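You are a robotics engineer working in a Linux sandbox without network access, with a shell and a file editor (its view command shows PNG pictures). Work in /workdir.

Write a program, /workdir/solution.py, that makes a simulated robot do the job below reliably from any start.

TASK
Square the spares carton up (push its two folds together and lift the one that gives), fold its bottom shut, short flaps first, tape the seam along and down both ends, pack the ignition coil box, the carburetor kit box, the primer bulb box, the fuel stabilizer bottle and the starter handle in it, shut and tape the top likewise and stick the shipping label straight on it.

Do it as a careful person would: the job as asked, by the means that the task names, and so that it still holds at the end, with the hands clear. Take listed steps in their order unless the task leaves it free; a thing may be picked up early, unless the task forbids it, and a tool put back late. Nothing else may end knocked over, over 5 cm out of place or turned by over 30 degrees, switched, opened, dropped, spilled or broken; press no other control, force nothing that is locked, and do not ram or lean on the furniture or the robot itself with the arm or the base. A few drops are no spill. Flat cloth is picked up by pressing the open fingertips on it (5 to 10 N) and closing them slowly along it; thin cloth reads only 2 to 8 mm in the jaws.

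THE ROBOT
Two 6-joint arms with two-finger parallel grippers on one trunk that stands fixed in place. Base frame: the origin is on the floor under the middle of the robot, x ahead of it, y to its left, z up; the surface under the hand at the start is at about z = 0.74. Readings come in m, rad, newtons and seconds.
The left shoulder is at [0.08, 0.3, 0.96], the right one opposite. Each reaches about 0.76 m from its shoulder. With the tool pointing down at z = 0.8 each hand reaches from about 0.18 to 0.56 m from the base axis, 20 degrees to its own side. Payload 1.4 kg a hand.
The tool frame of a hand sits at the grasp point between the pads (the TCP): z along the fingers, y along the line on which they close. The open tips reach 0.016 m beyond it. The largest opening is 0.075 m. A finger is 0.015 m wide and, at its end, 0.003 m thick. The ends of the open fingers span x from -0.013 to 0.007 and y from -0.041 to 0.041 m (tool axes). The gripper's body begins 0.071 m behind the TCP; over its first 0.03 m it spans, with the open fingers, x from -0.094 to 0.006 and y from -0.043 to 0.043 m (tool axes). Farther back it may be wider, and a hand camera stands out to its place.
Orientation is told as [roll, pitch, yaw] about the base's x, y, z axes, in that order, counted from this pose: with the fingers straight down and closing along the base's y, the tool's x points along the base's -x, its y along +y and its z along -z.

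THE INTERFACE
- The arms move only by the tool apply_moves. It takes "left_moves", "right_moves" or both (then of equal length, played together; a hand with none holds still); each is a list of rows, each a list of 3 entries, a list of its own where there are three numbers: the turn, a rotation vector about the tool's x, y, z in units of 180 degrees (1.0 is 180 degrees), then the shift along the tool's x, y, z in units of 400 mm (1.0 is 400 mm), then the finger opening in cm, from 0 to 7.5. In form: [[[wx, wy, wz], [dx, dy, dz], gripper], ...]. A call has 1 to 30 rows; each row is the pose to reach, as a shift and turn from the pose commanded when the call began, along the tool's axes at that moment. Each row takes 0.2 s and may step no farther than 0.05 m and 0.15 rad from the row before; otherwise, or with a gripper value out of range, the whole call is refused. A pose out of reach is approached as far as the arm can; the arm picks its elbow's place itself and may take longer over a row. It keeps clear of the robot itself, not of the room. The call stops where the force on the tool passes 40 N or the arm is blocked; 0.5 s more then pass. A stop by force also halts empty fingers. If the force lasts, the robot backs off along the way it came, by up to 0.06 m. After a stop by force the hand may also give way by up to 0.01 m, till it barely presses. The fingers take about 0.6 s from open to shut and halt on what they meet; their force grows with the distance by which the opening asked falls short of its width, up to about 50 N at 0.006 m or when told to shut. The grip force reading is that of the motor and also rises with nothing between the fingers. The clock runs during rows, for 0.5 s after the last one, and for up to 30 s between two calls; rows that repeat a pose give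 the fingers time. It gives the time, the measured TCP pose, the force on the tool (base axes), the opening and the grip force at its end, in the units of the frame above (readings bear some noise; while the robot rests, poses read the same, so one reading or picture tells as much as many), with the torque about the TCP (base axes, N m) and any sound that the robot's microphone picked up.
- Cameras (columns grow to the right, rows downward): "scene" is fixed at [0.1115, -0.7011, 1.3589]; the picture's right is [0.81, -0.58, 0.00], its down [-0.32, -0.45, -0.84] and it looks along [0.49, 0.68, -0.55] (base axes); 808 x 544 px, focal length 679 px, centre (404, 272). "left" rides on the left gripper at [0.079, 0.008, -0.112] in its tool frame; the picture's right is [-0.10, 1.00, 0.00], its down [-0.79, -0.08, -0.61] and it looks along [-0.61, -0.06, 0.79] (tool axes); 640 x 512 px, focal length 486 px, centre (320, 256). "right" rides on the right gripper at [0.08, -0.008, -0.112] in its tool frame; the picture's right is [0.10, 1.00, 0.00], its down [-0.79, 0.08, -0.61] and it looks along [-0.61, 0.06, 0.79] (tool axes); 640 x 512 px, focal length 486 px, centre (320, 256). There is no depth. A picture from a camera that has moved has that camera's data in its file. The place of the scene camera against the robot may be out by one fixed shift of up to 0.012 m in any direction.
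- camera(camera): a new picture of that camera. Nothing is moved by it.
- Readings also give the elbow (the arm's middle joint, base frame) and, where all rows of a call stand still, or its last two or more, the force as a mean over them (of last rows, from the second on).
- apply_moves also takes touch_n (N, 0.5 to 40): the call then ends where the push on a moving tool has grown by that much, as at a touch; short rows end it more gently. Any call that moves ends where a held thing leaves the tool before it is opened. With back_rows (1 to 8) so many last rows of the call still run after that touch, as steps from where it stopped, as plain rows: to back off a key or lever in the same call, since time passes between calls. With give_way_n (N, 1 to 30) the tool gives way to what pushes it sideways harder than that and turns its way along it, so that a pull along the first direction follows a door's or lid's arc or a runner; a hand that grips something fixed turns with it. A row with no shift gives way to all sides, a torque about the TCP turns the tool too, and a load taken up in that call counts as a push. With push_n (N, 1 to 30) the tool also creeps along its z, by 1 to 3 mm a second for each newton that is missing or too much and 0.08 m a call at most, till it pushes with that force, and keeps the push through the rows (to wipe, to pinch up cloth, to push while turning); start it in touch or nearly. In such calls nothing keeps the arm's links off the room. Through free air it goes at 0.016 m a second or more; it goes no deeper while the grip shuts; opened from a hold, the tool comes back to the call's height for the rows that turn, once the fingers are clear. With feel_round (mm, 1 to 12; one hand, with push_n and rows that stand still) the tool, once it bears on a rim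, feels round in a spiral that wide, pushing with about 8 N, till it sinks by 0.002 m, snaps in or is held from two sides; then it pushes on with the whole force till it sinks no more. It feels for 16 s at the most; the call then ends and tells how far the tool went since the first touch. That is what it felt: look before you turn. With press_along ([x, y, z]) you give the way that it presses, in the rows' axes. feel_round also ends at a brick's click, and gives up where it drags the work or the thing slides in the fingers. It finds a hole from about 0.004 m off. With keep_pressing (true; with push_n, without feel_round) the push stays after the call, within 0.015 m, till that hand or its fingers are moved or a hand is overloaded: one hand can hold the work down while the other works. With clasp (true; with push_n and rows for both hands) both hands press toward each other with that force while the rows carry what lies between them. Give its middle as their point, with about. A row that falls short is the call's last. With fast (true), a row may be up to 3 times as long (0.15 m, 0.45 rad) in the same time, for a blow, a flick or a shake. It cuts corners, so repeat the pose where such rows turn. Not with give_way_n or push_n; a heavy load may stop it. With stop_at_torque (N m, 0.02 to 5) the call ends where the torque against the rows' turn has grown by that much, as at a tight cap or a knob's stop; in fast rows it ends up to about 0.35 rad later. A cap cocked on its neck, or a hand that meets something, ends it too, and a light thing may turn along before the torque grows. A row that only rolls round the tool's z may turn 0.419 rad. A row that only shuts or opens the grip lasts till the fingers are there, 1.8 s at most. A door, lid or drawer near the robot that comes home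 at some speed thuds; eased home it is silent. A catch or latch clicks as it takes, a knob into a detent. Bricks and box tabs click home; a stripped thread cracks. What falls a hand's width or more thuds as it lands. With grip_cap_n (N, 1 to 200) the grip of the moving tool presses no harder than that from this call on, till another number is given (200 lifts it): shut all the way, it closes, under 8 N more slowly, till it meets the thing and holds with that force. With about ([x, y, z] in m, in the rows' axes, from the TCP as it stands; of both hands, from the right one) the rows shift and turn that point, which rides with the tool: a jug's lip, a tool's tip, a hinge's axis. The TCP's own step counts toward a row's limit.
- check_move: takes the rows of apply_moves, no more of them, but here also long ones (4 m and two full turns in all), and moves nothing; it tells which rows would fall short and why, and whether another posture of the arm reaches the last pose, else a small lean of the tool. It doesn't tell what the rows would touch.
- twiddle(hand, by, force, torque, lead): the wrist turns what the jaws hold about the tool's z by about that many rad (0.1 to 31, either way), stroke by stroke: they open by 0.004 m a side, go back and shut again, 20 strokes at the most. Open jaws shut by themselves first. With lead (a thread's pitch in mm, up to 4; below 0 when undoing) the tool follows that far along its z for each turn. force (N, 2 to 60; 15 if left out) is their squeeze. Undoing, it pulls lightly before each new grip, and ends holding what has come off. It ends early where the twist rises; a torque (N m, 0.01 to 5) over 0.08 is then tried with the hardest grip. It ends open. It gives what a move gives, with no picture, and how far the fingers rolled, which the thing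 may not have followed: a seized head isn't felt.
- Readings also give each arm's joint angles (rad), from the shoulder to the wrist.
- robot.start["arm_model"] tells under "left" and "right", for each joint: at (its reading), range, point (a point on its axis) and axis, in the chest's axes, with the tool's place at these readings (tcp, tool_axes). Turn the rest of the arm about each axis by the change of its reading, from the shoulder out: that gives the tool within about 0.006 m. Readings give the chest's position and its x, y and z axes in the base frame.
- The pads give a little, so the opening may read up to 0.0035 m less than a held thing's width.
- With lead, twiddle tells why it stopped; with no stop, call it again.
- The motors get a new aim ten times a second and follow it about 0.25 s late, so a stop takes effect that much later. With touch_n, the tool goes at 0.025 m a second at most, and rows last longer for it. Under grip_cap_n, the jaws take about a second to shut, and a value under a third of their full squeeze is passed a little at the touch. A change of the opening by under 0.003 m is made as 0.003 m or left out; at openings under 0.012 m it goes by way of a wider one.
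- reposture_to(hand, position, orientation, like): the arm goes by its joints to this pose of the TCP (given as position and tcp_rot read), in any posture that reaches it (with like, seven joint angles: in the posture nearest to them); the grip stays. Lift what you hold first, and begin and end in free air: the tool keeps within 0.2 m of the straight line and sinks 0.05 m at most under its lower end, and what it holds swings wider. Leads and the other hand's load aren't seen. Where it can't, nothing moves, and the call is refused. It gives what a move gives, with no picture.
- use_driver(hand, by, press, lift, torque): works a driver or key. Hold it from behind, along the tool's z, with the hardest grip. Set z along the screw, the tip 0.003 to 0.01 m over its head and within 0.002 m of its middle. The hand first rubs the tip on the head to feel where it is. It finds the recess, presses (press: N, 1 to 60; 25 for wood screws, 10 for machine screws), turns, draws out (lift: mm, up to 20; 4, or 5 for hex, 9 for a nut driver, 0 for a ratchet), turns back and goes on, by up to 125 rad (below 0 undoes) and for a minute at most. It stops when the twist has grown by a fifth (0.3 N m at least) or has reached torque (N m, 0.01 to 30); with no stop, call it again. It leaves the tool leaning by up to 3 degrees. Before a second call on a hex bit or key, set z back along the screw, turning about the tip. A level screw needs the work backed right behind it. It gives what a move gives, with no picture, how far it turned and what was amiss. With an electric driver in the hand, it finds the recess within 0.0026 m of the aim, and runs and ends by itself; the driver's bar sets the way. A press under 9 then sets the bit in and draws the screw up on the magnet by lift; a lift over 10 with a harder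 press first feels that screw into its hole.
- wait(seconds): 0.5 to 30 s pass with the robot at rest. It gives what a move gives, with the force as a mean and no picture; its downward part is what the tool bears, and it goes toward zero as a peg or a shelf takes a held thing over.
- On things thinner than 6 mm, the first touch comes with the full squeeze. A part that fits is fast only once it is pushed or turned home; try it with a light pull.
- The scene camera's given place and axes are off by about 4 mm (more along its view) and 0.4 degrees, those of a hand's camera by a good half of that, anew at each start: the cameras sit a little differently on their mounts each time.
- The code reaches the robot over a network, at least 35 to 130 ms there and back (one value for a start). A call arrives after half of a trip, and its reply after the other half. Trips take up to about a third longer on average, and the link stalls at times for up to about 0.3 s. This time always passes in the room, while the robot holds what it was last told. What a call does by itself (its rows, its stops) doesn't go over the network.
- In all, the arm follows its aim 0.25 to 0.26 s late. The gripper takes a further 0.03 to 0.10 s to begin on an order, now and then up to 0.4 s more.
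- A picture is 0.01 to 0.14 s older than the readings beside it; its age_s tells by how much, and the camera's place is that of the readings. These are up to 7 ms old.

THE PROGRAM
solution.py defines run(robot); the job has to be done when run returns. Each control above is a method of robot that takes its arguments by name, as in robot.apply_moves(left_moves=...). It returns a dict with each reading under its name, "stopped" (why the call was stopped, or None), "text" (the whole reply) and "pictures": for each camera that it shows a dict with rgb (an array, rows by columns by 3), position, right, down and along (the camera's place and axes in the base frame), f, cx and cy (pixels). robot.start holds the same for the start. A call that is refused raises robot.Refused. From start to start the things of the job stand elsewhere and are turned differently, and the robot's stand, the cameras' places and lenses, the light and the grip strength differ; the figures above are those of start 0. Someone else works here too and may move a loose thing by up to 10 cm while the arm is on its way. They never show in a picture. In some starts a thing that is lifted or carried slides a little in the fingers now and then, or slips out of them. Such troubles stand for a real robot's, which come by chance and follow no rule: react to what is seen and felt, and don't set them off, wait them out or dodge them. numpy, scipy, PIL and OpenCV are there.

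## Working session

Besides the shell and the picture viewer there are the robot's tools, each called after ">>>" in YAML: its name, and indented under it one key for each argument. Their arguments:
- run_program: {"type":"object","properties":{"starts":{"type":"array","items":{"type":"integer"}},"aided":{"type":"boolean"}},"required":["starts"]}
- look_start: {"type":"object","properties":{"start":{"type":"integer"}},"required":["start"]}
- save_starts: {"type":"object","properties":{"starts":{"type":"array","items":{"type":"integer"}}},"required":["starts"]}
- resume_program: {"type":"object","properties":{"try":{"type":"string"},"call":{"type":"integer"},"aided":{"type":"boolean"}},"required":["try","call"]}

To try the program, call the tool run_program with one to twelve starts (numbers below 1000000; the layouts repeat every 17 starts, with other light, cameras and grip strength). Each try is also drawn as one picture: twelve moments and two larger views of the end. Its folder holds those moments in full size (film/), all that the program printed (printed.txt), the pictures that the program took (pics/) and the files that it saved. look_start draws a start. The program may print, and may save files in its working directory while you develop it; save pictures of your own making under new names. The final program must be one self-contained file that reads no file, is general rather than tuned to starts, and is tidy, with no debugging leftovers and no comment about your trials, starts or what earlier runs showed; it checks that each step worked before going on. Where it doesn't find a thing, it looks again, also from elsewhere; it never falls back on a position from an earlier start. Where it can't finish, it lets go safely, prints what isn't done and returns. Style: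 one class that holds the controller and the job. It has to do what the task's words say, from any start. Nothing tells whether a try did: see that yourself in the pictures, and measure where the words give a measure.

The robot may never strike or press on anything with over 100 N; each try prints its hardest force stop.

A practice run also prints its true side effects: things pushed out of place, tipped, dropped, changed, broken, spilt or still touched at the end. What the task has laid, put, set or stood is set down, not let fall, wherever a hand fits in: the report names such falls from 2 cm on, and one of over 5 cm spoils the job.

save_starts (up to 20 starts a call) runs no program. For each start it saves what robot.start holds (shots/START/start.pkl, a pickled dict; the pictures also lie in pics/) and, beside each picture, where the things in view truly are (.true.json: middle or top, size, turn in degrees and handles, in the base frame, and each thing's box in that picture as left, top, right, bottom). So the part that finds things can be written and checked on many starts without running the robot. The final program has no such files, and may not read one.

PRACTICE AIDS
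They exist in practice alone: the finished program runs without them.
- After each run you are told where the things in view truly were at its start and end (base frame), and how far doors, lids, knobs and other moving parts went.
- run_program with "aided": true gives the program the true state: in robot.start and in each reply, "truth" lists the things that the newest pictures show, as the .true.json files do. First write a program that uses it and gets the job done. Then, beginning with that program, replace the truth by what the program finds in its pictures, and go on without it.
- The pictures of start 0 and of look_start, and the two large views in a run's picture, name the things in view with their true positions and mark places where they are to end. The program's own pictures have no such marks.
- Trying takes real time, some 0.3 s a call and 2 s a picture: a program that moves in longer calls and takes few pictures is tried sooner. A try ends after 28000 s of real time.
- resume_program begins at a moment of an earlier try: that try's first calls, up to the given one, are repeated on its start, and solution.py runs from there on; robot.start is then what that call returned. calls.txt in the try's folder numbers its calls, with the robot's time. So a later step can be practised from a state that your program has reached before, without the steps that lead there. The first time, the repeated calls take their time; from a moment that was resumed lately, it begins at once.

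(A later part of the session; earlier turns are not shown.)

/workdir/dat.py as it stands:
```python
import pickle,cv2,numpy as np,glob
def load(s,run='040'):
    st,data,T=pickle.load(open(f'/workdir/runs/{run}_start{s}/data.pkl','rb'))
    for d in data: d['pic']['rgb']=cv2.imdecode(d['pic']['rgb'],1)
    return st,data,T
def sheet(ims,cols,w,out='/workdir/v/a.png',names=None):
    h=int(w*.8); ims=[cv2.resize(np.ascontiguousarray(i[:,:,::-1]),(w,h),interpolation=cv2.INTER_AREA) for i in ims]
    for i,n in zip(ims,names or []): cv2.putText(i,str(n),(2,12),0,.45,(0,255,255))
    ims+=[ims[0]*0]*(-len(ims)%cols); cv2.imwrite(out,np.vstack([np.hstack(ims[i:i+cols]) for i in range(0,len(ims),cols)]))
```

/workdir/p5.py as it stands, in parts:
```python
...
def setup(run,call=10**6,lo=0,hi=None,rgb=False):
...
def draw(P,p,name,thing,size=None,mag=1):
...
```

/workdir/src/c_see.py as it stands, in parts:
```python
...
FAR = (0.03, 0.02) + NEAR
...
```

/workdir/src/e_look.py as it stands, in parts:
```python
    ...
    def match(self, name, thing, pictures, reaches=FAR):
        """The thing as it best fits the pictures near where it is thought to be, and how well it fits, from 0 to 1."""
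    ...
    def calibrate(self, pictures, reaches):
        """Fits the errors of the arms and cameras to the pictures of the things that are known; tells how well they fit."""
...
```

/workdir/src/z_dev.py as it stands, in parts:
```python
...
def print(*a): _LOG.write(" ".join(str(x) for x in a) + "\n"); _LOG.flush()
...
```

>>> run_program:
  starts: [1,2,4,6,7,8,10,11,12,14,16]
  aided: true

```text
start 1: the program ran to its end; ended at 177 s after 76 calls; force stops 0; side effects: none; picture: runs/071_start1/film.png
truly, at the start (base frame, m): spares carton middle [0.492, 0.053, 0.742], turned -87.0 degrees; ignition coil box middle [0.669, 0.385, 0.758], turned 84.0 degrees; spares carton inside top [0.45, 0.051, 0.818], turned -87.0 degrees; carburetor kit box middle [0.417, 0.221, 0.752], turned -174.0 degrees; primer bulb box middle [0.468, 0.463, 0.756], turned -85.0 degrees; fuel stabilizer bottle middle [0.589, 0.227, 0.753], turned -103.0 degrees; starter handle middle [0.314, 0.172, 0.75], turned 57.0 degrees; shipping label middle [0.553, -0.463, 0.815], turned -62.0 degrees; spares carton back bottom flap middle [0.412, -0.101, 0.751], turned to 0.0 degrees (shut 90.0, open 0.0); spares carton front bottom flap middle [0.405, 0.049, 0.742], turned to 0.0 degrees (shut 90.0, open 0.0); spares carton left bottom flap middle [0.408, 0.079, 0.748], turned to 0.0 degrees (shut 90.0, open 0.0); spares carton right bottom flap middle [0.417, -0.131, 0.744], turned to -0.0 degrees (shut 90.0, open 0.0); spares carton back wall middle [0.498, -0.097, 0.751], turned to 178.0 degrees (shut 90.0, open 0.0); spares carton left wall middle [0.49, 0.083, 0.748], turned to 2.0 degrees (shut 90.0, open 0.0); spares carton back top flap middle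 [0.584, -0.093, 0.751], turned to 0.0 degrees (shut 90.0, open 0.0); red tape gun middle [0.353, -0.379, 0.769], turned 91.0 degrees
truly, at the end (base frame, m): spares carton middle [0.492, 0.053, 0.742], turned -87.0 degrees; ignition coil box middle [0.669, 0.385, 0.758], turned 84.0 degrees; spares carton inside top [0.45, 0.051, 0.818], turned -87.0 degrees; carburetor kit box middle [0.417, 0.221, 0.752], turned -174.0 degrees; primer bulb box middle [0.468, 0.463, 0.756], turned -85.0 degrees; fuel stabilizer bottle middle [0.589, 0.227, 0.753], turned -103.0 degrees; starter handle middle [0.314, 0.172, 0.75], turned 57.0 degrees; shipping label middle [0.553, -0.463, 0.815], turned -62.0 degrees; red tape gun middle [0.353, -0.379, 0.769], turned 91.0 degrees; label feeder middle [0.576, -0.45, 0.777], turned -62.0 degrees
truly, parts that move: spares carton back bottom flap turns from 90 (shut) to 0 (open) degrees: 0 at the start, 0 to 0 on the way, 0 at the end; spares carton front bottom flap turns from 90 (shut) to 0 (open) degrees: 0 at the start, 0 to 0 on the way, 0 at the end; spares carton left bottom flap turns from 90 (shut) to 0 (open) degrees: 0 at the start, 0 to 0 on the way, 0 at the end; spares carton right bottom flap turns from 90 (shut) to 0 (open) degrees: -0 at the start, -0 to -0 on the way, -0 at the end; spares carton back wall turns from 90 (shut) to 0 (open) degrees: 178 at the start, 178 to 178 on the way, 178 at the end; spares carton left wall turns from 90 (shut) to 0 (open) degrees: 2 at the start, 2 to 2 on the way, 2 at the end; spares carton back top flap turns from 90 (shut) to 0 (open) degrees: 0 at the start, 0 to 0 on the way, 0 at the end; spares carton left top flap turns from 90 (shut) to 0 (open) degrees: 0 at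 the start, 0 to 0 on the way, 0 at the end

start 2: the program ran to its end; ended at 194 s after 79 calls; force stops 0; side effects: none; picture: runs/071_start2/film.png
truly, at the start (base frame, m): spares carton middle [0.368, 0.031, 0.742], turned -119.0 degrees; ignition coil box middle [0.365, 0.322, 0.758], turned -30.0 degrees; spares carton inside top [0.332, 0.051, 0.818], turned -119.0 degrees; carburetor kit box middle [0.228, 0.222, 0.752], turned -22.0 degrees; primer bulb box middle [0.412, 0.462, 0.756], turned -153.0 degrees; fuel stabilizer bottle middle [0.477, 0.223, 0.753], turned -10.0 degrees; starter handle middle [0.542, 0.325, 0.75], turned 123.0 degrees; shipping label middle [0.432, -0.372, 0.815], turned -101.0 degrees; spares carton back bottom flap middle [0.22, -0.057, 0.751], turned to 0.0 degrees (shut 90.0, open 0.0); spares carton back wall middle [0.295, -0.1, 0.751], turned to 178.0 degrees (shut 90.0, open 0.0); spares carton right bottom flap middle [0.208, -0.085, 0.744], turned to -0.0 degrees (shut 90.0, open 0.0); spares carton right wall middle [0.28, -0.126, 0.744], turned to 2.0 degrees (shut 90.0, open 0.0); spares carton back top flap middle [0.37, -0.142, 0.751], turned to 0.0 degrees (shut 90.0, open 0.0); spares carton front bottom flap middle [0.293, 0.073, 0.742], turned to 0.0 degrees (shut 90.0, open 0.0); spares carton right top flap middle [0.352, -0.167, 0.744], turned to -0.0 degrees (shut 90.0, open 0.0); spares carton left bottom flap middle [0.311, 0.097, 0.748], turned to 0.0 degrees (shut 90.0, open 0.0)
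truly, at the end (base frame, m): spares carton middle [0.368, 0.031, 0.742], turned -119.0 degrees; ignition coil box middle [0.365, 0.322, 0.758], turned -30.0 degrees; carburetor kit box middle [0.228, 0.222, 0.752], turned -22.0 degrees; primer bulb box middle [0.412, 0.462, 0.756], turned -153.0 degrees; fuel stabilizer bottle middle [0.477, 0.223, 0.753], turned -10.0 degrees; starter handle middle [0.542, 0.325, 0.75], turned 123.0 degrees; shipping label middle [0.432, -0.372, 0.815], turned -101.0 degrees; red tape gun middle [0.309, -0.423, 0.769], turned 90.0 degrees; label feeder middle [0.457, -0.377, 0.777], turned -101.0 degrees; spares carton right top flap middle [0.352, -0.167, 0.744], turned to -0.0 degrees (shut 90.0, open 0.0); spares carton back top flap middle [0.37, -0.142, 0.751], turned to 0.0 degrees (shut 90.0, open 0.0); spares carton right wall middle [0.28, -0.126, 0.744], turned to 2.0 degrees (shut 90.0, open 0.0)
truly, parts that move: spares carton back bottom flap turns from 90 (shut) to 0 (open) degrees: 0 at the start, 0 to 0 on the way, 0 at the end; spares carton back wall turns from 90 (shut) to 0 (open) degrees: 178 at the start, 178 to 178 on the way, 178 at the end; spares carton right bottom flap turns from 90 (shut) to 0 (open) degrees: -0 at the start, -0 to -0 on the way, -0 at the end; spares carton right wall turns from 90 (shut) to 0 (open) degrees: 2 at the start, 2 to 2 on the way, 2 at the end; spares carton back top flap turns from 90 (shut) to 0 (open) degrees: 0 at the start, 0 to 0 on the way, 0 at the end; spares carton front bottom flap turns from 90 (shut) to 0 (open) degrees: 0 at the start, 0 to 0 on the way, 0 at the end; spares carton right top flap turns from 90 (shut) to 0 (open) degrees: -0 at the start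, -0 to -0 on the way, -0 at the end; spares carton left bottom flap turns from 90 (shut) to 0 (open) degrees: 0 at the start, 0 to 0 on the way, 0 at the end

start 4: the program ran to its end; ended at 180 s after 77 calls; force stops 0; side effects: none; picture: runs/071_start4/film.png
truly, at the start (base frame, m): spares carton middle [0.443, -0.014, 0.742], turned -71.0 degrees; ignition coil box middle [0.669, 0.243, 0.758], turned 135.0 degrees; spares carton inside top [0.403, -0.028, 0.818], turned -71.0 degrees; carburetor kit box middle [0.671, 0.404, 0.752], turned -152.0 degrees; primer bulb box middle [0.454, 0.275, 0.756], turned -168.0 degrees; fuel stabilizer bottle middle [0.295, 0.397, 0.753], turned -147.0 degrees; starter handle middle [0.269, 0.21, 0.75], turned 7.0 degrees; shipping label middle [0.495, -0.359, 0.815], turned -100.0 degrees; spares carton front bottom flap middle [0.361, -0.042, 0.742], turned to 0.0 degrees (shut 90.0, open 0.0); spares carton left bottom flap middle [0.355, -0.013, 0.748], turned to 0.0 degrees (shut 90.0, open 0.0); spares carton back bottom flap middle [0.409, -0.184, 0.751], turned to 0.0 degrees (shut 90.0, open 0.0); spares carton left wall middle [0.433, 0.014, 0.748], turned to 2.0 degrees (shut 90.0, open 0.0); spares carton right bottom flap middle [0.423, -0.211, 0.744], turned to -0.0 degrees (shut 90.0, open 0.0); spares carton back wall middle [0.491, -0.156, 0.751], turned to 178.0 degrees (shut 90.0, open 0.0); spares carton left top flap middle [0.511, 0.041, 0.748], turned to 0.0 degrees (shut 90.0, open 0.0); spares carton front top flap middle [0.524, 0.014, 0.742], turned to 0.0 degrees (shut 90.0, open 0.0)
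truly, at the end (base frame, m): ignition coil box middle [0.669, 0.243, 0.758], turned 135.0 degrees; carburetor kit box middle [0.671, 0.404, 0.752], turned -152.0 degrees; fuel stabilizer bottle middle [0.295, 0.397, 0.753], turned -147.0 degrees; starter handle middle [0.269, 0.21, 0.75], turned 7.0 degrees; shipping label middle [0.495, -0.359, 0.815], turned -100.0 degrees; red tape gun middle [0.283, -0.389, 0.769], turned 92.0 degrees; label feeder middle [0.52, -0.363, 0.777], turned -100.0 degrees; spares carton right bottom flap middle [0.423, -0.211, 0.744], turned to -0.0 degrees (shut 90.0, open 0.0); spares carton back bottom flap middle [0.409, -0.184, 0.751], turned to 0.0 degrees (shut 90.0, open 0.0)
truly, parts that move: spares carton front bottom flap turns from 90 (shut) to 0 (open) degrees: 0 at the start, 0 to 0 on the way, 0 at the end; spares carton left bottom flap turns from 90 (shut) to 0 (open) degrees: 0 at the start, 0 to 0 on the way, 0 at the end; spares carton back bottom flap turns from 90 (shut) to 0 (open) degrees: 0 at the start, 0 to 0 on the way, 0 at the end; spares carton left wall turns from 90 (shut) to 0 (open) degrees: 2 at the start, 2 to 2 on the way, 2 at the end; spares carton right bottom flap turns from 90 (shut) to 0 (open) degrees: -0 at the start, -0 to -0 on the way, -0 at the end; spares carton back wall turns from 90 (shut) to 0 (open) degrees: 178 at the start, 178 to 178 on the way, 178 at the end; spares carton left top flap turns from 90 (shut) to 0 (open) degrees: 0 at the start, 0 to 0 on the way, 0 at the end; spares carton front top flap turns from 90 (shut) to 0 (open) degrees: 0 at the start, 0 to 0 on the way, 0 at the end

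start 6: the program ran to its end; ended at 211 s after 81 calls; force stops 0; side effects: none; picture: runs/071_start6/film.png
truly, at the start (base frame, m): ignition coil box middle [0.446, 0.341, 0.758], turned -116.0 degrees; spares carton inside top [0.281, 0.025, 0.818], turned -25.0 degrees; carburetor kit box middle [0.558, 0.472, 0.752], turned 178.0 degrees; primer bulb box middle [0.427, 0.484, 0.756], turned -119.0 degrees; fuel stabilizer bottle middle [0.583, 0.268, 0.753], turned -17.0 degrees; starter handle middle [0.315, 0.428, 0.75], turned 33.0 degrees; shipping label middle [0.441, -0.318, 0.815], turned -112.0 degrees; spares carton left bottom flap middle [0.237, 0.001, 0.748], turned to 0.0 degrees (shut 90.0, open 0.0); spares carton front bottom flap middle [0.263, -0.015, 0.742], turned to 0.0 degrees (shut 90.0, open 0.0); spares carton left wall middle [0.271, 0.076, 0.748], turned to 2.0 degrees (shut 90.0, open 0.0); spares carton back bottom flap middle [0.399, -0.078, 0.751], turned to 0.0 degrees (shut 90.0, open 0.0); spares carton back wall middle [0.435, 0.0, 0.751], turned to 178.0 degrees (shut 90.0, open 0.0); spares carton left top flap middle [0.306, 0.151, 0.748], turned to 0.0 degrees (shut 90.0, open 0.0); spares carton front top flap middle [0.335, 0.142, 0.742], turned to 0.0 degrees (shut 90.0, open 0.0); spares carton back top flap middle [0.471, 0.079, 0.751], turned to 0.0 degrees (shut 90.0, open 0.0); spares carton right top flap middle [0.497, 0.063, 0.744], turned to -0.0 degrees (shut 90.0, open 0.0)
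truly, at the end (base frame, m): spares carton middle [0.299, 0.063, 0.742], turned -25.0 degrees; ignition coil box middle [0.446, 0.341, 0.758], turned -116.0 degrees; spares carton inside top [0.281, 0.025, 0.818], turned -25.0 degrees; carburetor kit box middle [0.558, 0.472, 0.752], turned 178.0 degrees; primer bulb box middle [0.427, 0.484, 0.756], turned -119.0 degrees; fuel stabilizer bottle middle [0.583, 0.268, 0.753], turned -17.0 degrees; starter handle middle [0.315, 0.428, 0.75], turned 33.0 degrees; shipping label middle [0.441, -0.318, 0.815], turned -112.0 degrees; red tape gun middle [0.289, -0.41, 0.769], turned 90.0 degrees; label feeder middle [0.466, -0.328, 0.777], turned -112.0 degrees; spares carton left top flap middle [0.306, 0.151, 0.748], turned to 0.0 degrees (shut 90.0, open 0.0); spares carton front top flap middle [0.335, 0.142, 0.742], turned to 0.0 degrees (shut 90.0, open 0.0)
truly, parts that move: spares carton left bottom flap turns from 90 (shut) to 0 (open) degrees: 0 at the start, 0 to 0 on the way, 0 at the end; spares carton front bottom flap turns from 90 (shut) to 0 (open) degrees: 0 at the start, 0 to 0 on the way, 0 at the end; spares carton left wall turns from 90 (shut) to 0 (open) degrees: 2 at the start, 2 to 2 on the way, 2 at the end; spares carton back bottom flap turns from 90 (shut) to 0 (open) degrees: 0 at the start, 0 to 0 on the way, 0 at the end; spares carton back wall turns from 90 (shut) to 0 (open) degrees: 178 at the start, 178 to 178 on the way, 178 at the end; spares carton left top flap turns from 90 (shut) to 0 (open) degrees: 0 at the start, 0 to 0 on the way, 0 at the end; spares carton front top flap turns from 90 (shut) to 0 (open) degrees: 0 at the start, 0 to 0 on the way, 0 at the end; spares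 carton back top flap turns from 90 (shut) to 0 (open) degrees: 0 at the start, 0 to 0 on the way, 0 at the end

start 7: the program ran to its end; ended at 163 s after 75 calls; force stops 0; side effects: none; picture: runs/071_start7/film.png
truly, at the start (base frame, m): spares carton middle [0.425, 0.12, 0.742], turned -67.0 degrees; ignition coil box middle [0.522, 0.35, 0.758], turned -41.0 degrees; spares carton inside top [0.387, 0.103, 0.818], turned -67.0 degrees; carburetor kit box middle [0.628, 0.495, 0.752], turned -71.0 degrees; primer bulb box middle [0.259, 0.448, 0.756], turned -3.0 degrees; fuel stabilizer bottle middle [0.606, 0.164, 0.753], turned 30.0 degrees; starter handle middle [0.284, 0.272, 0.75], turned 120.0 degrees; shipping label middle [0.538, -0.285, 0.815], turned -128.0 degrees; spares carton back bottom flap middle [0.404, -0.052, 0.751], turned to 0.0 degrees (shut 90.0, open 0.0); spares carton front bottom flap middle [0.346, 0.086, 0.742], turned to 0.0 degrees (shut 90.0, open 0.0); spares carton left bottom flap middle [0.338, 0.115, 0.748], turned to 0.0 degrees (shut 90.0, open 0.0); spares carton back wall middle [0.484, -0.018, 0.751], turned to 178.0 degrees (shut 90.0, open 0.0); spares carton left wall middle [0.414, 0.147, 0.748], turned to 2.0 degrees (shut 90.0, open 0.0); red tape gun middle [0.336, -0.32, 0.769], turned 102.0 degrees; spares carton back top flap middle [0.563, 0.015, 0.751], turned to 0.0 degrees (shut 90.0, open 0.0); spares carton left top flap middle [0.49, 0.18, 0.748], turned to 0.0 degrees (shut 90.0, open 0.0)
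truly, at the end (base frame, m): spares carton middle [0.425, 0.12, 0.742], turned -67.0 degrees; ignition coil box middle [0.522, 0.35, 0.758], turned -41.0 degrees; spares carton inside top [0.387, 0.103, 0.818], turned -67.0 degrees; carburetor kit box middle [0.628, 0.495, 0.752], turned -71.0 degrees; primer bulb box middle [0.259, 0.448, 0.756], turned -3.0 degrees; fuel stabilizer bottle middle [0.606, 0.164, 0.753], turned 30.0 degrees; starter handle middle [0.284, 0.272, 0.75], turned 120.0 degrees; shipping label middle [0.538, -0.285, 0.815], turned -128.0 degrees; red tape gun middle [0.336, -0.32, 0.769], turned 102.0 degrees; label feeder middle [0.558, -0.301, 0.777], turned -128.0 degrees; spares carton left wall middle [0.414, 0.147, 0.748], turned to 2.0 degrees (shut 90.0, open 0.0); spares carton left bottom flap middle [0.338, 0.115, 0.748], turned to 0.0 degrees (shut 90.0, open 0.0)
truly, parts that move: spares carton back bottom flap turns from 90 (shut) to 0 (open) degrees: 0 at the start, 0 to 0 on the way, 0 at the end; spares carton front bottom flap turns from 90 (shut) to 0 (open) degrees: 0 at the start, 0 to 0 on the way, 0 at the end; spares carton left bottom flap turns from 90 (shut) to 0 (open) degrees: 0 at the start, 0 to 0 on the way, 0 at the end; spares carton back wall turns from 90 (shut) to 0 (open) degrees: 178 at the start, 178 to 178 on the way, 178 at the end; spares carton left wall turns from 90 (shut) to 0 (open) degrees: 2 at the start, 2 to 2 on the way, 2 at the end; spares carton back top flap turns from 90 (shut) to 0 (open) degrees: 0 at the start, 0 to 0 on the way, 0 at the end; spares carton left top flap turns from 90 (shut) to 0 (open) degrees: 0 at the start, 0 to 0 on the way, 0 at the end; spares carton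 front top flap turns from 90 (shut) to 0 (open) degrees: 0 at the start, 0 to 0 on the way, 0 at the end

start 8: the program ran to its end; ended at 160 s after 75 calls; force stops 0; side effects: none; picture: runs/071_start8/film.png
truly, at the start (base frame, m): spares carton middle [0.469, -0.048, 0.742], turned -111.0 degrees; ignition coil box middle [0.662, 0.144, 0.758], turned 93.0 degrees; spares carton inside top [0.43, -0.033, 0.818], turned -111.0 degrees; carburetor kit box middle [0.543, 0.235, 0.752], turned 86.0 degrees; primer bulb box middle [0.407, 0.41, 0.756], turned -54.0 degrees; fuel stabilizer bottle middle [0.487, 0.134, 0.753], turned 164.0 degrees; starter handle middle [0.415, 0.257, 0.75], turned -47.0 degrees; shipping label middle [0.525, -0.432, 0.815], turned -67.0 degrees; spares carton left bottom flap middle [0.403, 0.01, 0.748], turned to 0.0 degrees (shut 90.0, open 0.0); spares carton back bottom flap middle [0.335, -0.157, 0.751], turned to 0.0 degrees (shut 90.0, open 0.0); spares carton front bottom flap middle [0.388, -0.017, 0.742], turned to 0.0 degrees (shut 90.0, open 0.0); spares carton right bottom flap middle [0.328, -0.187, 0.744], turned to -0.0 degrees (shut 90.0, open 0.0); spares carton left wall middle [0.48, -0.02, 0.748], turned to 2.0 degrees (shut 90.0, open 0.0); spares carton back wall middle [0.416, -0.188, 0.751], turned to 178.0 degrees (shut 90.0, open 0.0); spares carton right wall middle [0.405, -0.216, 0.744], turned to 2.0 degrees (shut 90.0, open 0.0); spares carton left top flap middle [0.557, -0.049, 0.748], turned to 0.0 degrees (shut 90.0, open 0.0)
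truly, at the end (base frame, m): ignition coil box middle [0.662, 0.144, 0.758], turned 93.0 degrees; spares carton inside top [0.43, -0.033, 0.818], turned -111.0 degrees; carburetor kit box middle [0.543, 0.235, 0.752], turned 86.0 degrees; primer bulb box middle [0.407, 0.41, 0.756], turned -54.0 degrees; fuel stabilizer bottle middle [0.487, 0.134, 0.753], turned 164.0 degrees; starter handle middle [0.415, 0.257, 0.75], turned -47.0 degrees; shipping label middle [0.525, -0.432, 0.815], turned -67.0 degrees; red tape gun middle [0.386, -0.465, 0.769], turned 88.0 degrees; label feeder middle [0.549, -0.422, 0.777], turned -67.0 degrees; spares carton right bottom flap middle [0.328, -0.187, 0.744], turned to -0.0 degrees (shut 90.0, open 0.0); spares carton right wall middle [0.405, -0.216, 0.744], turned to 2.0 degrees (shut 90.0, open 0.0); spares carton back bottom flap middle [0.335, -0.157, 0.751], turned to 0.0 degrees (shut 90.0, open 0.0); spares carton back wall middle [0.416, -0.188, 0.751], turned to 178.0 degrees (shut 90.0, open 0.0); spares carton right top flap middle [0.482, -0.245, 0.744], turned to -0.0 degrees (shut 90.0, open 0.0); spares carton back top flap middle [0.496, -0.219, 0.751], turned to 0.0 degrees (shut 90.0, open 0.0)
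truly, parts that move: spares carton left bottom flap turns from 90 (shut) to 0 (open) degrees: 0 at the start, 0 to 0 on the way, 0 at the end; spares carton back bottom flap turns from 90 (shut) to 0 (open) degrees: 0 at the start, 0 to 0 on the way, 0 at the end; spares carton front bottom flap turns from 90 (shut) to 0 (open) degrees: 0 at the start, 0 to 0 on the way, 0 at the end; spares carton right bottom flap turns from 90 (shut) to 0 (open) degrees: -0 at the start, -0 to -0 on the way, -0 at the end; spares carton left wall turns from 90 (shut) to 0 (open) degrees: 2 at the start, 2 to 2 on the way, 2 at the end; spares carton back wall turns from 90 (shut) to 0 (open) degrees: 178 at the start, 178 to 178 on the way, 178 at the end; spares carton right wall turns from 90 (shut) to 0 (open) degrees: 2 at the start, 2 to 2 on the way, 2 at the end; spares carton left top flap turns from 90 (shut) to 0 (open) degrees: 0 at the start, 0 to 0 on the way, 0 at the end

start 10: the program ran to its end; ended at 181 s after 76 calls; force stops 0; side effects: none; picture: runs/071_start10/film.png
truly, at the start (base frame, m): spares carton middle [0.324, 0.02, 0.742], turned -77.0 degrees; ignition coil box middle [0.505, 0.271, 0.758], turned -173.0 degrees; spares carton inside top [0.283, 0.01, 0.818], turned -77.0 degrees; carburetor kit box middle [0.61, 0.449, 0.752], turned 174.0 degrees; primer bulb box middle [0.407, 0.209, 0.756], turned -81.0 degrees; fuel stabilizer bottle middle [0.523, 0.159, 0.753], turned -35.0 degrees; starter handle middle [0.384, 0.299, 0.75], turned -179.0 degrees; shipping label middle [0.56, -0.419, 0.815], turned -53.0 degrees; spares carton front bottom flap middle [0.24, 0.0, 0.742], turned to 0.0 degrees (shut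 90.0, open 0.0); spares carton back bottom flap middle [0.273, -0.146, 0.751], turned to 0.0 degrees (shut 90.0, open 0.0); spares carton left bottom flap middle [0.237, 0.031, 0.748], turned to 0.0 degrees (shut 90.0, open 0.0); spares carton back wall middle [0.357, -0.127, 0.751], turned to 178.0 degrees (shut 90.0, open 0.0); spares carton left wall middle [0.317, 0.049, 0.748], turned to 2.0 degrees (shut 90.0, open 0.0); spares carton right bottom flap middle [0.283, -0.174, 0.744], turned to -0.0 degrees (shut 90.0, open 0.0); spares carton right wall middle [0.364, -0.156, 0.744], turned to 2.0 degrees (shut 90.0, open 0.0); spares carton front top flap middle [0.408, 0.039, 0.742], turned to 0.0 degrees (shut 90.0, open 0.0)
truly, at the end (base frame, m): spares carton middle [0.324, 0.02, 0.742], turned -77.0 degrees; ignition coil box middle [0.505, 0.271, 0.758], turned -173.0 degrees; spares carton inside top [0.283, 0.01, 0.818], turned -77.0 degrees; primer bulb box middle [0.407, 0.209, 0.756], turned -81.0 degrees; fuel stabilizer bottle middle [0.523, 0.159, 0.753], turned -35.0 degrees; starter handle middle [0.384, 0.299, 0.75], turned -179.0 degrees; shipping label middle [0.56, -0.419, 0.815], turned -53.0 degrees; red tape gun middle [0.353, -0.41, 0.769], turned 92.0 degrees; spares carton right bottom flap middle [0.283, -0.174, 0.744], turned to -0.0 degrees (shut 90.0, open 0.0); label feeder middle [0.581, -0.403, 0.777], turned -53.0 degrees; spares carton back bottom flap middle [0.273, -0.146, 0.751], turned to 0.0 degrees (shut 90.0, open 0.0); spares carton right wall middle [0.364, -0.156, 0.744], turned to 2.0 degrees (shut 90.0, open 0.0); spares carton back wall middle [0.357, -0.127, 0.751], turned to 178.0 degrees (shut 90.0, open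 0.0)
truly, parts that move: spares carton front bottom flap turns from 90 (shut) to 0 (open) degrees: 0 at the start, 0 to 0 on the way, 0 at the end; spares carton back bottom flap turns from 90 (shut) to 0 (open) degrees: 0 at the start, 0 to 0 on the way, 0 at the end; spares carton left bottom flap turns from 90 (shut) to 0 (open) degrees: 0 at the start, 0 to 0 on the way, 0 at the end; spares carton back wall turns from 90 (shut) to 0 (open) degrees: 178 at the start, 178 to 178 on the way, 178 at the end; spares carton left wall turns from 90 (shut) to 0 (open) degrees: 2 at the start, 2 to 2 on the way, 2 at the end; spares carton right bottom flap turns from 90 (shut) to 0 (open) degrees: -0 at the start, -0 to -0 on the way, -0 at the end; spares carton right wall turns from 90 (shut) to 0 (open) degrees: 2 at the start, 2 to 2 on the way, 2 at the end; spares carton front top flap turns from 90 (shut) to 0 (open) degrees: 0 at the start, 0 to 0 on the way, 0 at the end

start 11: the program ran to its end; ended at 167 s after 76 calls; force stops 0; side effects: none; picture: runs/071_start11/film.png
truly, at the start (base frame, m): spares carton middle [0.357, -0.042, 0.742], turned -72.0 degrees; ignition coil box middle [0.557, 0.406, 0.758], turned -121.0 degrees; spares carton inside top [0.317, -0.055, 0.818], turned -72.0 degrees; carburetor kit box middle [0.366, 0.366, 0.752], turned -43.0 degrees; primer bulb box middle [0.461, 0.345, 0.756], turned -63.0 degrees; fuel stabilizer bottle middle [0.518, 0.221, 0.753], turned 12.0 degrees; starter handle middle [0.29, 0.228, 0.75], turned 21.0 degrees; shipping label middle [0.597, -0.465, 0.815], turned -95.0 degrees; spares carton front bottom flap middle [0.275, -0.069, 0.742], turned to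 0.0 degrees (shut 90.0, open 0.0); spares carton left bottom flap middle [0.269, -0.039, 0.748], turned to 0.0 degrees (shut 90.0, open 0.0); spares carton left wall middle [0.348, -0.014, 0.748], turned to 2.0 degrees (shut 90.0, open 0.0); spares carton back bottom flap middle [0.321, -0.211, 0.751], turned to 0.0 degrees (shut 90.0, open 0.0); spares carton back wall middle [0.403, -0.185, 0.751], turned to 178.0 degrees (shut 90.0, open 0.0); spares carton front top flap middle [0.439, -0.016, 0.742], turned to 0.0 degrees (shut 90.0, open 0.0); spares carton left top flap middle [0.426, 0.011, 0.748], turned to 0.0 degrees (shut 90.0, open 0.0); spares carton back top flap middle [0.485, -0.159, 0.751], turned to 0.0 degrees (shut 90.0, open 0.0)
truly, at the end (base frame, m): ignition coil box middle [0.557, 0.406, 0.758], turned -121.0 degrees; carburetor kit box middle [0.366, 0.366, 0.752], turned -43.0 degrees; primer bulb box middle [0.461, 0.345, 0.756], turned -63.0 degrees; fuel stabilizer bottle middle [0.518, 0.221, 0.753], turned 12.0 degrees; starter handle middle [0.29, 0.228, 0.75], turned 21.0 degrees; shipping label middle [0.597, -0.465, 0.815], turned -95.0 degrees; red tape gun middle [0.416, -0.417, 0.769], turned 83.0 degrees; spares carton back bottom flap middle [0.321, -0.211, 0.751], turned to 0.0 degrees (shut 90.0, open 0.0); spares carton back wall middle [0.403, -0.185, 0.751], turned to 178.0 degrees (shut 90.0, open 0.0); label feeder middle [0.623, -0.467, 0.777], turned -95.0 degrees
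truly, parts that move: spares carton front bottom flap turns from 90 (shut) to 0 (open) degrees: 0 at the start, 0 to 0 on the way, 0 at the end; spares carton left bottom flap turns from 90 (shut) to 0 (open) degrees: 0 at the start, 0 to 0 on the way, 0 at the end; spares carton left wall turns from 90 (shut) to 0 (open) degrees: 2 at the start, 2 to 2 on the way, 2 at the end; spares carton back bottom flap turns from 90 (shut) to 0 (open) degrees: 0 at the start, 0 to 0 on the way, 0 at the end; spares carton back wall turns from 90 (shut) to 0 (open) degrees: 178 at the start, 178 to 178 on the way, 178 at the end; spares carton front top flap turns from 90 (shut) to 0 (open) degrees: 0 at the start, 0 to 0 on the way, 0 at the end; spares carton left top flap turns from 90 (shut) to 0 (open) degrees: 0 at the start, 0 to 0 on the way, 0 at the end; spares carton back top flap turns from 90 (shut) to 0 (open) degrees: 0 at the start, 0 to 0 on the way, 0 at the end

start 12: the program ran to its end; ended at 205 s after 81 calls; force stops 0; side effects: none; picture: runs/071_start12/film.png
truly, at the start (base frame, m): spares carton middle [0.388, 0.091, 0.742], turned -84.0 degrees; ignition coil box middle [0.239, 0.435, 0.758], turned -26.0 degrees; spares carton inside top [0.346, 0.087, 0.818], turned -84.0 degrees; carburetor kit box middle [0.579, 0.285, 0.752], turned -11.0 degrees; primer bulb box middle [0.475, 0.264, 0.756], turned 150.0 degrees; fuel stabilizer bottle middle [0.408, 0.419, 0.753], turned 40.0 degrees; starter handle middle [0.287, 0.279, 0.75], turned -57.0 degrees; shipping label middle [0.423, -0.383, 0.815], turned -61.0 degrees; red tape gun middle [0.248, -0.333, 0.769], turned 94.0 degrees; label feeder middle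 [0.445, -0.371, 0.777], turned -61.0 degrees; spares carton left bottom flap middle [0.303, 0.112, 0.748], turned to 0.0 degrees (shut 90.0, open 0.0); spares carton left wall middle [0.384, 0.121, 0.748], turned to 2.0 degrees (shut 90.0, open 0.0); spares carton front bottom flap middle [0.302, 0.082, 0.742], turned to 0.0 degrees (shut 90.0, open 0.0); spares carton left top flap middle [0.466, 0.131, 0.748], turned to 0.0 degrees (shut 90.0, open 0.0); spares carton front top flap middle [0.474, 0.101, 0.742], turned to 0.0 degrees (shut 90.0, open 0.0); spares carton right bottom flap middle [0.326, -0.097, 0.744], turned to -0.0 degrees (shut 90.0, open 0.0)
truly, at the end (base frame, m): spares carton middle [0.388, 0.091, 0.742], turned -84.0 degrees; ignition coil box middle [0.239, 0.435, 0.758], turned -26.0 degrees; spares carton inside top [0.346, 0.087, 0.818], turned -84.0 degrees; carburetor kit box middle [0.579, 0.285, 0.752], turned -11.0 degrees; primer bulb box middle [0.475, 0.264, 0.756], turned 150.0 degrees; fuel stabilizer bottle middle [0.408, 0.419, 0.753], turned 40.0 degrees; starter handle middle [0.287, 0.279, 0.75], turned -57.0 degrees; shipping label middle [0.423, -0.383, 0.815], turned -61.0 degrees; red tape gun middle [0.248, -0.333, 0.769], turned 94.0 degrees; label feeder middle [0.445, -0.371, 0.777], turned -61.0 degrees
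truly, parts that move: spares carton left bottom flap turns from 90 (shut) to 0 (open) degrees: 0 at the start, 0 to 0 on the way, 0 at the end; spares carton left wall turns from 90 (shut) to 0 (open) degrees: 2 at the start, 2 to 2 on the way, 2 at the end; spares carton front bottom flap turns from 90 (shut) to 0 (open) degrees: 0 at the start, 0 to 0 on the way, 0 at the end; spares carton left top flap turns from 90 (shut) to 0 (open) degrees: 0 at the start, 0 to 0 on the way, 0 at the end; spares carton front top flap turns from 90 (shut) to 0 (open) degrees: 0 at the start, 0 to 0 on the way, 0 at the end; spares carton right bottom flap turns from 90 (shut) to 0 (open) degrees: -0 at the start, -0 to -0 on the way, -0 at the end; spares carton back bottom flap turns from 90 (shut) to 0 (open) degrees: 0 at the start, 0 to 0 on the way, 0 at the end; spares carton right wall turns from 90 (shut) to 0 (open) degrees: 2 at the start, 2 to 2 on the way, 2 at the end

start 14: the program ran to its end; ended at 198 s after 81 calls; force stops 0; side effects: none; picture: runs/071_start14/film.png
truly, at the start (base frame, m): spares carton middle [0.348, 0.061, 0.742], turned -63.0 degrees; ignition coil box middle [0.609, 0.107, 0.758], turned 85.0 degrees; spares carton inside top [0.31, 0.042, 0.818], turned -63.0 degrees; carburetor kit box middle [0.344, 0.293, 0.752], turned 163.0 degrees; primer bulb box middle [0.666, 0.382, 0.756], turned 68.0 degrees; fuel stabilizer bottle middle [0.376, 0.403, 0.753], turned 108.0 degrees; starter handle middle [0.453, 0.293, 0.75], turned 99.0 degrees; shipping label middle [0.657, -0.356, 0.815], turned -82.0 degrees; spares carton front bottom flap middle [0.271, 0.022, 0.742], turned to 0.0 degrees (shut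 90.0, open 0.0); spares carton left bottom flap middle [0.261, 0.051, 0.748], turned to 0.0 degrees (shut 90.0, open 0.0); spares carton back bottom flap middle [0.338, -0.112, 0.751], turned to 0.0 degrees (shut 90.0, open 0.0); spares carton left wall middle [0.334, 0.088, 0.748], turned to 2.0 degrees (shut 90.0, open 0.0); spares carton back wall middle [0.415, -0.073, 0.751], turned to 178.0 degrees (shut 90.0, open 0.0); spares carton left top flap middle [0.408, 0.125, 0.748], turned to 0.0 degrees (shut 90.0, open 0.0); spares carton front top flap middle [0.425, 0.1, 0.742], turned to 0.0 degrees (shut 90.0, open 0.0); spares carton back top flap middle [0.492, -0.034, 0.751], turned to 0.0 degrees (shut 90.0, open 0.0)
truly, at the end (base frame, m): spares carton middle [0.348, 0.061, 0.742], turned -63.0 degrees; ignition coil box middle [0.609, 0.107, 0.758], turned 85.0 degrees; spares carton inside top [0.31, 0.042, 0.818], turned -63.0 degrees; carburetor kit box middle [0.344, 0.293, 0.752], turned 163.0 degrees; primer bulb box middle [0.666, 0.382, 0.756], turned 68.0 degrees; fuel stabilizer bottle middle [0.376, 0.403, 0.753], turned 108.0 degrees; starter handle middle [0.453, 0.293, 0.75], turned 99.0 degrees; shipping label middle [0.657, -0.356, 0.815], turned -82.0 degrees; red tape gun middle [0.381, -0.409, 0.769], turned 88.0 degrees
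truly, parts that move: spares carton front bottom flap turns from 90 (shut) to 0 (open) degrees: 0 at the start, 0 to 0 on the way, 0 at the end; spares carton left bottom flap turns from 90 (shut) to 0 (open) degrees: 0 at the start, 0 to 0 on the way, 0 at the end; spares carton back bottom flap turns from 90 (shut) to 0 (open) degrees: 0 at the start, 0 to 0 on the way, 0 at the end; spares carton left wall turns from 90 (shut) to 0 (open) degrees: 2 at the start, 2 to 2 on the way, 2 at the end; spares carton back wall turns from 90 (shut) to 0 (open) degrees: 178 at the start, 178 to 178 on the way, 178 at the end; spares carton left top flap turns from 90 (shut) to 0 (open) degrees: 0 at the start, 0 to 0 on the way, 0 at the end; spares carton front top flap turns from 90 (shut) to 0 (open) degrees: 0 at the start, 0 to 0 on the way, 0 at the end; spares carton back top flap turns from 90 (shut) to 0 (open) degrees: 0 at the start, 0 to 0 on the way, 0 at the end

start 16: the program ran to its end; ended at 224 s after 110 calls; force stops 0; side effects: none; picture: runs/071_start16/film.png
truly, at the start (base frame, m): spares carton middle [0.334, 0.103, 0.742], turned -83.0 degrees; ignition coil box middle [0.621, 0.263, 0.758], turned -125.0 degrees; spares carton inside top [0.293, 0.098, 0.818], turned -83.0 degrees; carburetor kit box middle [0.326, 0.469, 0.752], turned 43.0 degrees; primer bulb box middle [0.5, 0.224, 0.756], turned -19.0 degrees; fuel stabilizer bottle middle [0.627, 0.386, 0.753], turned -25.0 degrees; starter handle middle [0.385, 0.354, 0.75], turned -41.0 degrees; shipping label middle [0.633, -0.36, 0.815], turned -97.0 degrees; spares carton back bottom flap middle [0.267, -0.057, 0.751], turned to 0.0 degrees (shut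 90.0, open 0.0); spares carton back wall middle [0.352, -0.046, 0.751], turned to 178.0 degrees (shut 90.0, open 0.0); spares carton right wall middle [0.356, -0.076, 0.744], turned to 2.0 degrees (shut 90.0, open 0.0); spares carton front bottom flap middle [0.249, 0.092, 0.742], turned to 0.0 degrees (shut 90.0, open 0.0); spares carton left bottom flap middle [0.249, 0.123, 0.748], turned to 0.0 degrees (shut 90.0, open 0.0); spares carton left wall middle [0.331, 0.133, 0.748], turned to 2.0 degrees (shut 90.0, open 0.0); spares carton left top flap middle [0.413, 0.142, 0.748], turned to 0.0 degrees (shut 90.0, open 0.0); spares carton back top flap middle [0.438, -0.036, 0.751], turned to 0.0 degrees (shut 90.0, open 0.0)
truly, at the end (base frame, m): ignition coil box middle [0.621, 0.263, 0.758], turned -125.0 degrees; spares carton inside top [0.293, 0.098, 0.818], turned -83.0 degrees; carburetor kit box middle [0.326, 0.469, 0.752], turned 43.0 degrees; primer bulb box middle [0.5, 0.224, 0.756], turned -19.0 degrees; fuel stabilizer bottle middle [0.627, 0.386, 0.753], turned -25.0 degrees; starter handle middle [0.385, 0.354, 0.75], turned -41.0 degrees; shipping label middle [0.633, -0.36, 0.815], turned -97.0 degrees; red tape gun middle [0.405, -0.425, 0.769], turned 97.0 degrees; spares carton left wall middle [0.331, 0.133, 0.748], turned to 2.0 degrees (shut 90.0, open 0.0); spares carton left bottom flap middle [0.249, 0.123, 0.748], turned to 0.0 degrees (shut 90.0, open 0.0)
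truly, parts that move: spares carton back bottom flap turns from 90 (shut) to 0 (open) degrees: 0 at the start, 0 to 0 on the way, 0 at the end; spares carton back wall turns from 90 (shut) to 0 (open) degrees: 178 at the start, 178 to 178 on the way, 178 at the end; spares carton right wall turns from 90 (shut) to 0 (open) degrees: 2 at the start, 2 to 2 on the way, 2 at the end; spares carton front bottom flap turns from 90 (shut) to 0 (open) degrees: 0 at the start, 0 to 0 on the way, 0 at the end; spares carton left bottom flap turns from 90 (shut) to 0 (open) degrees: 0 at the start, 0 to 0 on the way, 0 at the end; spares carton left wall turns from 90 (shut) to 0 (open) degrees: 2 at the start, 2 to 2 on the way, 2 at the end; spares carton left top flap turns from 90 (shut) to 0 (open) degrees: 0 at the start, 0 to 0 on the way, 0 at the end; spares carton back top flap turns from 90 (shut) to 0 (open) degrees: 0 at the start, 0 to 0 on the way, 0 at the end
```

```bash
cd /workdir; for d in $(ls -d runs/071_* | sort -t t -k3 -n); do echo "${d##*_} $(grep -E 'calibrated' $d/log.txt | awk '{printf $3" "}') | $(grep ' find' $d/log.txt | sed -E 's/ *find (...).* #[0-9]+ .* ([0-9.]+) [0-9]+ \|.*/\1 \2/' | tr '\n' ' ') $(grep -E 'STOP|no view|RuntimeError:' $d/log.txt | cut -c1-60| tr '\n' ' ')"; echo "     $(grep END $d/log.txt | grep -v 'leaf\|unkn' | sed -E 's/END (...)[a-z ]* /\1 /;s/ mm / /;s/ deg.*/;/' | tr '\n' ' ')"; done
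```

```text
start1 0.81 0.92 0.77  | tap 0.65 lab 0.77 lea 0.58 sta 0.80 pri 0.73 ign 0.91 fue 0.90 car 0.83  
     car -2 2 -0 0.2; tap -1 -1 -0.0; lab -2 4 -0.0; sta -1 1 0.4; pri -3 1 -1.0; ign -7 -0 -0.4; fue -5 1 0.6; car -2 2 1.3; 
start2 0.92 0.92 0.81  | tap 0.68 lab 0.82 lea 0.63 sta 0.72 pri 0.76 ign 0.87 fue 0.84 car 0.81    STOP 34 ['left hand out of reach, approached as far as the 
     car -9 -2 -0 -0.1; tap -10 -1 0.8; lab -10 1 0.1; sta -11 -5 -0.3; pri -7 -4 0.1; ign -7 -3 -0.5; fue -8 -4 -0.7; car -7 -3 0.8; 
start4 0.93 0.93 0.78  | tap 0.60 lab 0.77 lea 0.61 sta 0.72 pri 0.63 ign 0.81 fue 0.72 car 0.79  
     car 1 -2 -0 -0.3; tap 0 -2 0.7; lab 0 -2 -0.3; sta 5 -1 0.4; pri 3 -2 2.0; ign -0 -3 -1.2; fue 6 -1 -0.4; car -3 -5 2.2; 
start6 0.87 0.92 0.83  | tap 0.65 lab 0.78 lea 0.51 sta 0.80 pri 0.62 ign 0.87 fue 0.65 car 0.74    STOP 37 ["left hand out of reach, approached as far as the   STOP 38 ["left hand out of reach, approached as far as the   STOP 49 ["right hand out of reach, approached as far as th 
     car -8 2 -0 -0.3; tap -10 1 -0.0; lab -9 4 -0.7; sta -6 -1 -0.4; pri -8 -2 -0.1; ign -7 0 -0.6; fue -9 0 -0.5; car -10 -2 -0.6; 
start7 0.97 0.97 0.8  | tap 0.69 lab 0.82 lea 0.66 sta 0.88 pri 0.84 ign 0.91 fue 0.82 car 0.83  
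     car -4 5 -0 0.7; tap 1 2 1.0; lab -0 8 1.5; sta -5 3 0.6; pri -7 4 -2.1; ign -6 7 0.0; fue -6 7 1.5; car -13 7 0.5; 
start8 0.91 0.91 0.76  | tap 0.64 lab 0.86 lea 0.58 sta 0.73 pri 0.73 ign 0.63 fue 0.76 car 0.65    STOP 1 ["left hand out of reach, approached as far as the  
     car -5 -1 -0 -0.1; tap -6 -2 -0.2; lab -5 0 -0.3; sta -3 -2 0.1; pri -1 -2 0.7; ign -9 0 -0.1; fue -4 -1 -0.4; car -3 -2 -0.3; 
start10 0.81 0.96 0.75  | tap 0.64 lab 0.75 lea 0.49 sta 0.69 pri 0.74 ign 0.68 fue 0.74 car 0.69  
     car -9 -4 -0 0.2; tap -8 -4 0.6; lab -10 -0 0.1; sta -9 -3 -0.2; pri -9 -5 1.0; ign -11 -5 0.5; fue -10 -5 -0.2; car -17 -3 0.5; 
start11 0.77 0.94 0.8  | tap 0.75 lab 0.67 lea 0.70 sta 0.89 pri 0.67 ign 0.72 fue 0.80 car 0.77  
     car -10 -3 -0 0.1; tap -11 -3 0.7; lab -11 -0 0.1; sta -7 -4 0.0; pri -11 -4 -0.9; ign -12 -3 -0.3; fue -11 -3 0.8; car -9 -3 -0.5; 
start12 0.7 0.84 0.73  | tap 0.59 lab 0.63 lea 0.57 sta 0.76 pri 0.70 ign 0.73 fue 0.76 car 0.71  
     car -3 -2 -0 0.3; tap -0 -3 0.3; lab -0 -1 -0.1; sta -3 -5 -1.1; pri -6 -4 0.0; ign -2 -6 -0.6; fue -3 -4 -0.0; car -7 -2 -0.6; 
start14 0.84 0.94 0.74  | tap 0.66 lab 0.65 lea 0.42 sta 0.76 pri 0.71 ign 0.76 fue 0.86 car 0.94    STOP 46 ["right hand out of reach, approached as far as th 
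     car -7 4 -0 0.1; tap -6 5 2.4; lab -11 6 0.2; sta -9 4 0.8; pri -10 3 3.5; ign -11 1 -0.8; fue -7 4 -0.9; car -7 3 -0.3; 
start16 0.66 0.8  | tap 0.61 lab 0.46 lea 0.39 sta 0.75 pri 0.74 ign 0.80 fue 0.68 car 0.66 lab 0.46 lea 0.39 lab 0.44 lea 0.45  RuntimeError: not found: label feeder 
     car 4 3 -0 0.1; tap 6 -0 0.1; sta 4 3 0.3; pri 2 4 3.2; ign 0 3 -0.2; fue 1 2 -1.3; car 7 2 -0.3; 
```

```bash
cd /workdir; grep -h STOP runs/071*/log.txt | cut -c1-220; python3 - <<'E'
from p5 import *
for run,c,h in (('071_start2',34,'left'),('071_start6',37,'left'),('071_start6',38,'left'),('071_start6',49,'right'),('071_start8',1,'left'),('071_start14',46,'right')):
    print(run,*[np.degrees(setup(run,k,hi=-1)[0].hand[h].q).round(0) for k in (c-1,c,c+1)])
P,pics=setup('071_start16',hi=46)
print([(p.source[0],p.n,round(sh,2),int(t.seen)) for p in pics for t,sh in [P.match('carton',P.carton,[p],())] if t.seen>20])
print(P.arm['left'].error,P.arm['right'].error,P.scene_error,sep='\n')
P.things={}
for i in range(3): P.calibrate(pics,FAR)
print([(p.source[0],p.n,round(sh,2),int(t.seen)) for p in pics for t,sh in [P.match('carton',P.carton,[p],())] if t.seen>20])
print(P.arm['left'].error,P.arm['right'].error,P.scene_error,sep='\n')
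E
```

```text
  STOP 46 ["right hand out of reach, approached as far as the arm can: row 9 (row 9: the arm can't take that pose from this posture; short by 0.033 m and 0.07 rad)"]
  STOP 34 ['left hand out of reach, approached as far as the arm can: row 15 (row 15: joint 4 at its end (1 is at the shoulder); short by 0.022 m and 0.07 rad)']
  STOP 37 ["left hand out of reach, approached as far as the arm can: row 8 (row 8: the arm can't take that pose from this posture; short by 0.012 m and 0.122 rad)"]
  STOP 38 ["left hand out of reach, approached as far as the arm can: row 9 (row 9: the arm can't take that pose from this posture; short by 0.031 m and 0.087 rad)"]
  STOP 49 ["right hand out of reach, approached as far as the arm can: row 23 (row 23: the arm can't take that pose from this posture; short by 0.009 m and 0.035 rad)"]
  STOP 1 ["left hand out of reach, approached as far as the arm can: row 11 (row 11: the arm can't take that pose from this posture; short by 0.005 m and 0.017 rad)"]
071_start2 [  6.  -3. 113.  63.  40. 105.] [ 13. -35.  64.  84.  81.  56.] [ 13. -35.  64.  84.  81.  56.]
071_start6 [ 68. -44. 136.  58. 100.  89.] [123. -37.  67.  81.  99. -87.] [ 92. -58. 104.  72. 120. -97.]
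071_start6 [123. -37.  67.  81.  99. -87.] [ 92. -58. 104.  72. 120. -97.] [134.  11. 146.  72. 154. -48.]
071_start6 [128.  -0. 155.  53. 163. -55.] [ 98. -51.  93.  70. 123.  -7.] [ 79. -48. 148.  49. 109.  65.]
071_start8 [20. 20. 88. 73. 91. 20.] [ -2. -58. 109.  84.  90.  20.] [-35. -16. 103.  68.  90.   0.]
071_start14 [ 89. -38. 144.  54. 120.  90.] [ 83. -58. 104.  63. 145.  21.] [ 83. -58. 104.  63. 145.  21.]
[('s', 3, np.float64(1.0), 31), ('l', 9, np.float64(0.81), 58), ('l', 11, np.float64(0.77), 23), ('l', 13, np.float64(1.0), 82), ('l', 15, np.float64(1.0), 64), ('r', 23, np.float64(0.02), 43), ('r', 27, np.float64(1.0), 79), ('r', 29, np.float64(0.95), 75), ('l', 33, np.float64(1.0), 95), ('l', 35, np.float64(1.0), 57), ('l', 38, np.float64(1.0), 98), ('r', 42, np.float64(0.94), 108), ('r', 46, np.float64(0.23), 81)]Traceback (most recent call last):
  File "<stdin>", line 6, in <module>
TypeError: print() got an unexpected keyword argument 'sep'
```

```bash
cd /workdir; python3 - <<'E'
from p5 import *
P,pics=setup('071_start16',hi=46,rgb=True)
sh=lambda:print([(p.source[0],p.n,round(float(sh),2)) for p in pics for t,sh in [P.match('carton',P.carton,[p],())] if t.seen>20 and p.source=='right'],P.arm['right'].error.round(3))
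sh(); ims=[draw(P,p,'carton',P.carton) for p in pics if p.n in (23,42,46)]
P.things={}
for i in range(3): P.calibrate(pics,(.05,.04)+FAR); sh()
ims+=[draw(P,p,'carton',P.carton) for p in pics if p.n in (23,42,46)]
print([(p.n,np.degrees(p.q).round()) for p in pics if p.source=='right'])
sheet(ims,3,500)
E
```

```text
[('r', 23, 0.02), ('r', 27, 1.0), ('r', 29, 0.95), ('r', 42, 0.94), ('r', 46, 0.23)] [ 0.    -0.005 -0.019 -0.024 -0.018  0.002  0.001 -0.003  0.    -0.001 -0.001 -0.    -0.002 -0.002 -0.001]
   calibrated 18 0.9
[('r', 23, 0.12), ('r', 27, 1.0), ('r', 29, 0.93), ('r', 42, 0.94), ('r', 46, 0.7)] [-0.001 -0.007 -0.01  -0.023 -0.019  0.007  0.004 -0.002  0.003 -0.001 -0.001 -0.001 -0.003 -0.002 -0.001]
   calibrated 18 0.91
[('r', 23, 0.09), ('r', 27, 1.0), ('r', 29, 0.93), ('r', 42, 0.94), ('r', 46, 0.75)] [-0.001 -0.007 -0.01  -0.024 -0.019  0.007  0.004 -0.002  0.003 -0.001 -0.001 -0.001 -0.003 -0.002 -0.001]
   calibrated 18 0.91
[('r', 23, 0.14), ('r', 27, 1.0), ('r', 29, 0.93), ('r', 42, 0.94), ('r', 46, 0.75)] [-0.002 -0.007 -0.01  -0.024 -0.019  0.007  0.004 -0.002  0.003 -0.001 -0.001 -0.001 -0.003 -0.002 -0.001]
[(19, array([-27., -35., 108.,  84., 100., -94.])), (21, array([ -45.,   21.,   65.,   74.,   81., -102.])), (23, array([  13.,  -47.,  116.,   80.,  103., -105.])), (25, array([  15.,  -26.,  130.,   31.,  106., -107.])), (27, array([  36.,  -35.,  109.,   82.,   96., -105.])), (29, array([  40.,  -17.,  117.,   40.,   95., -103.])), (42, array([  6.,  -3., 114.,  63.,  40., 105.])), (46, array([133.,  10., 147.,  63., 160., -44.]))]
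```

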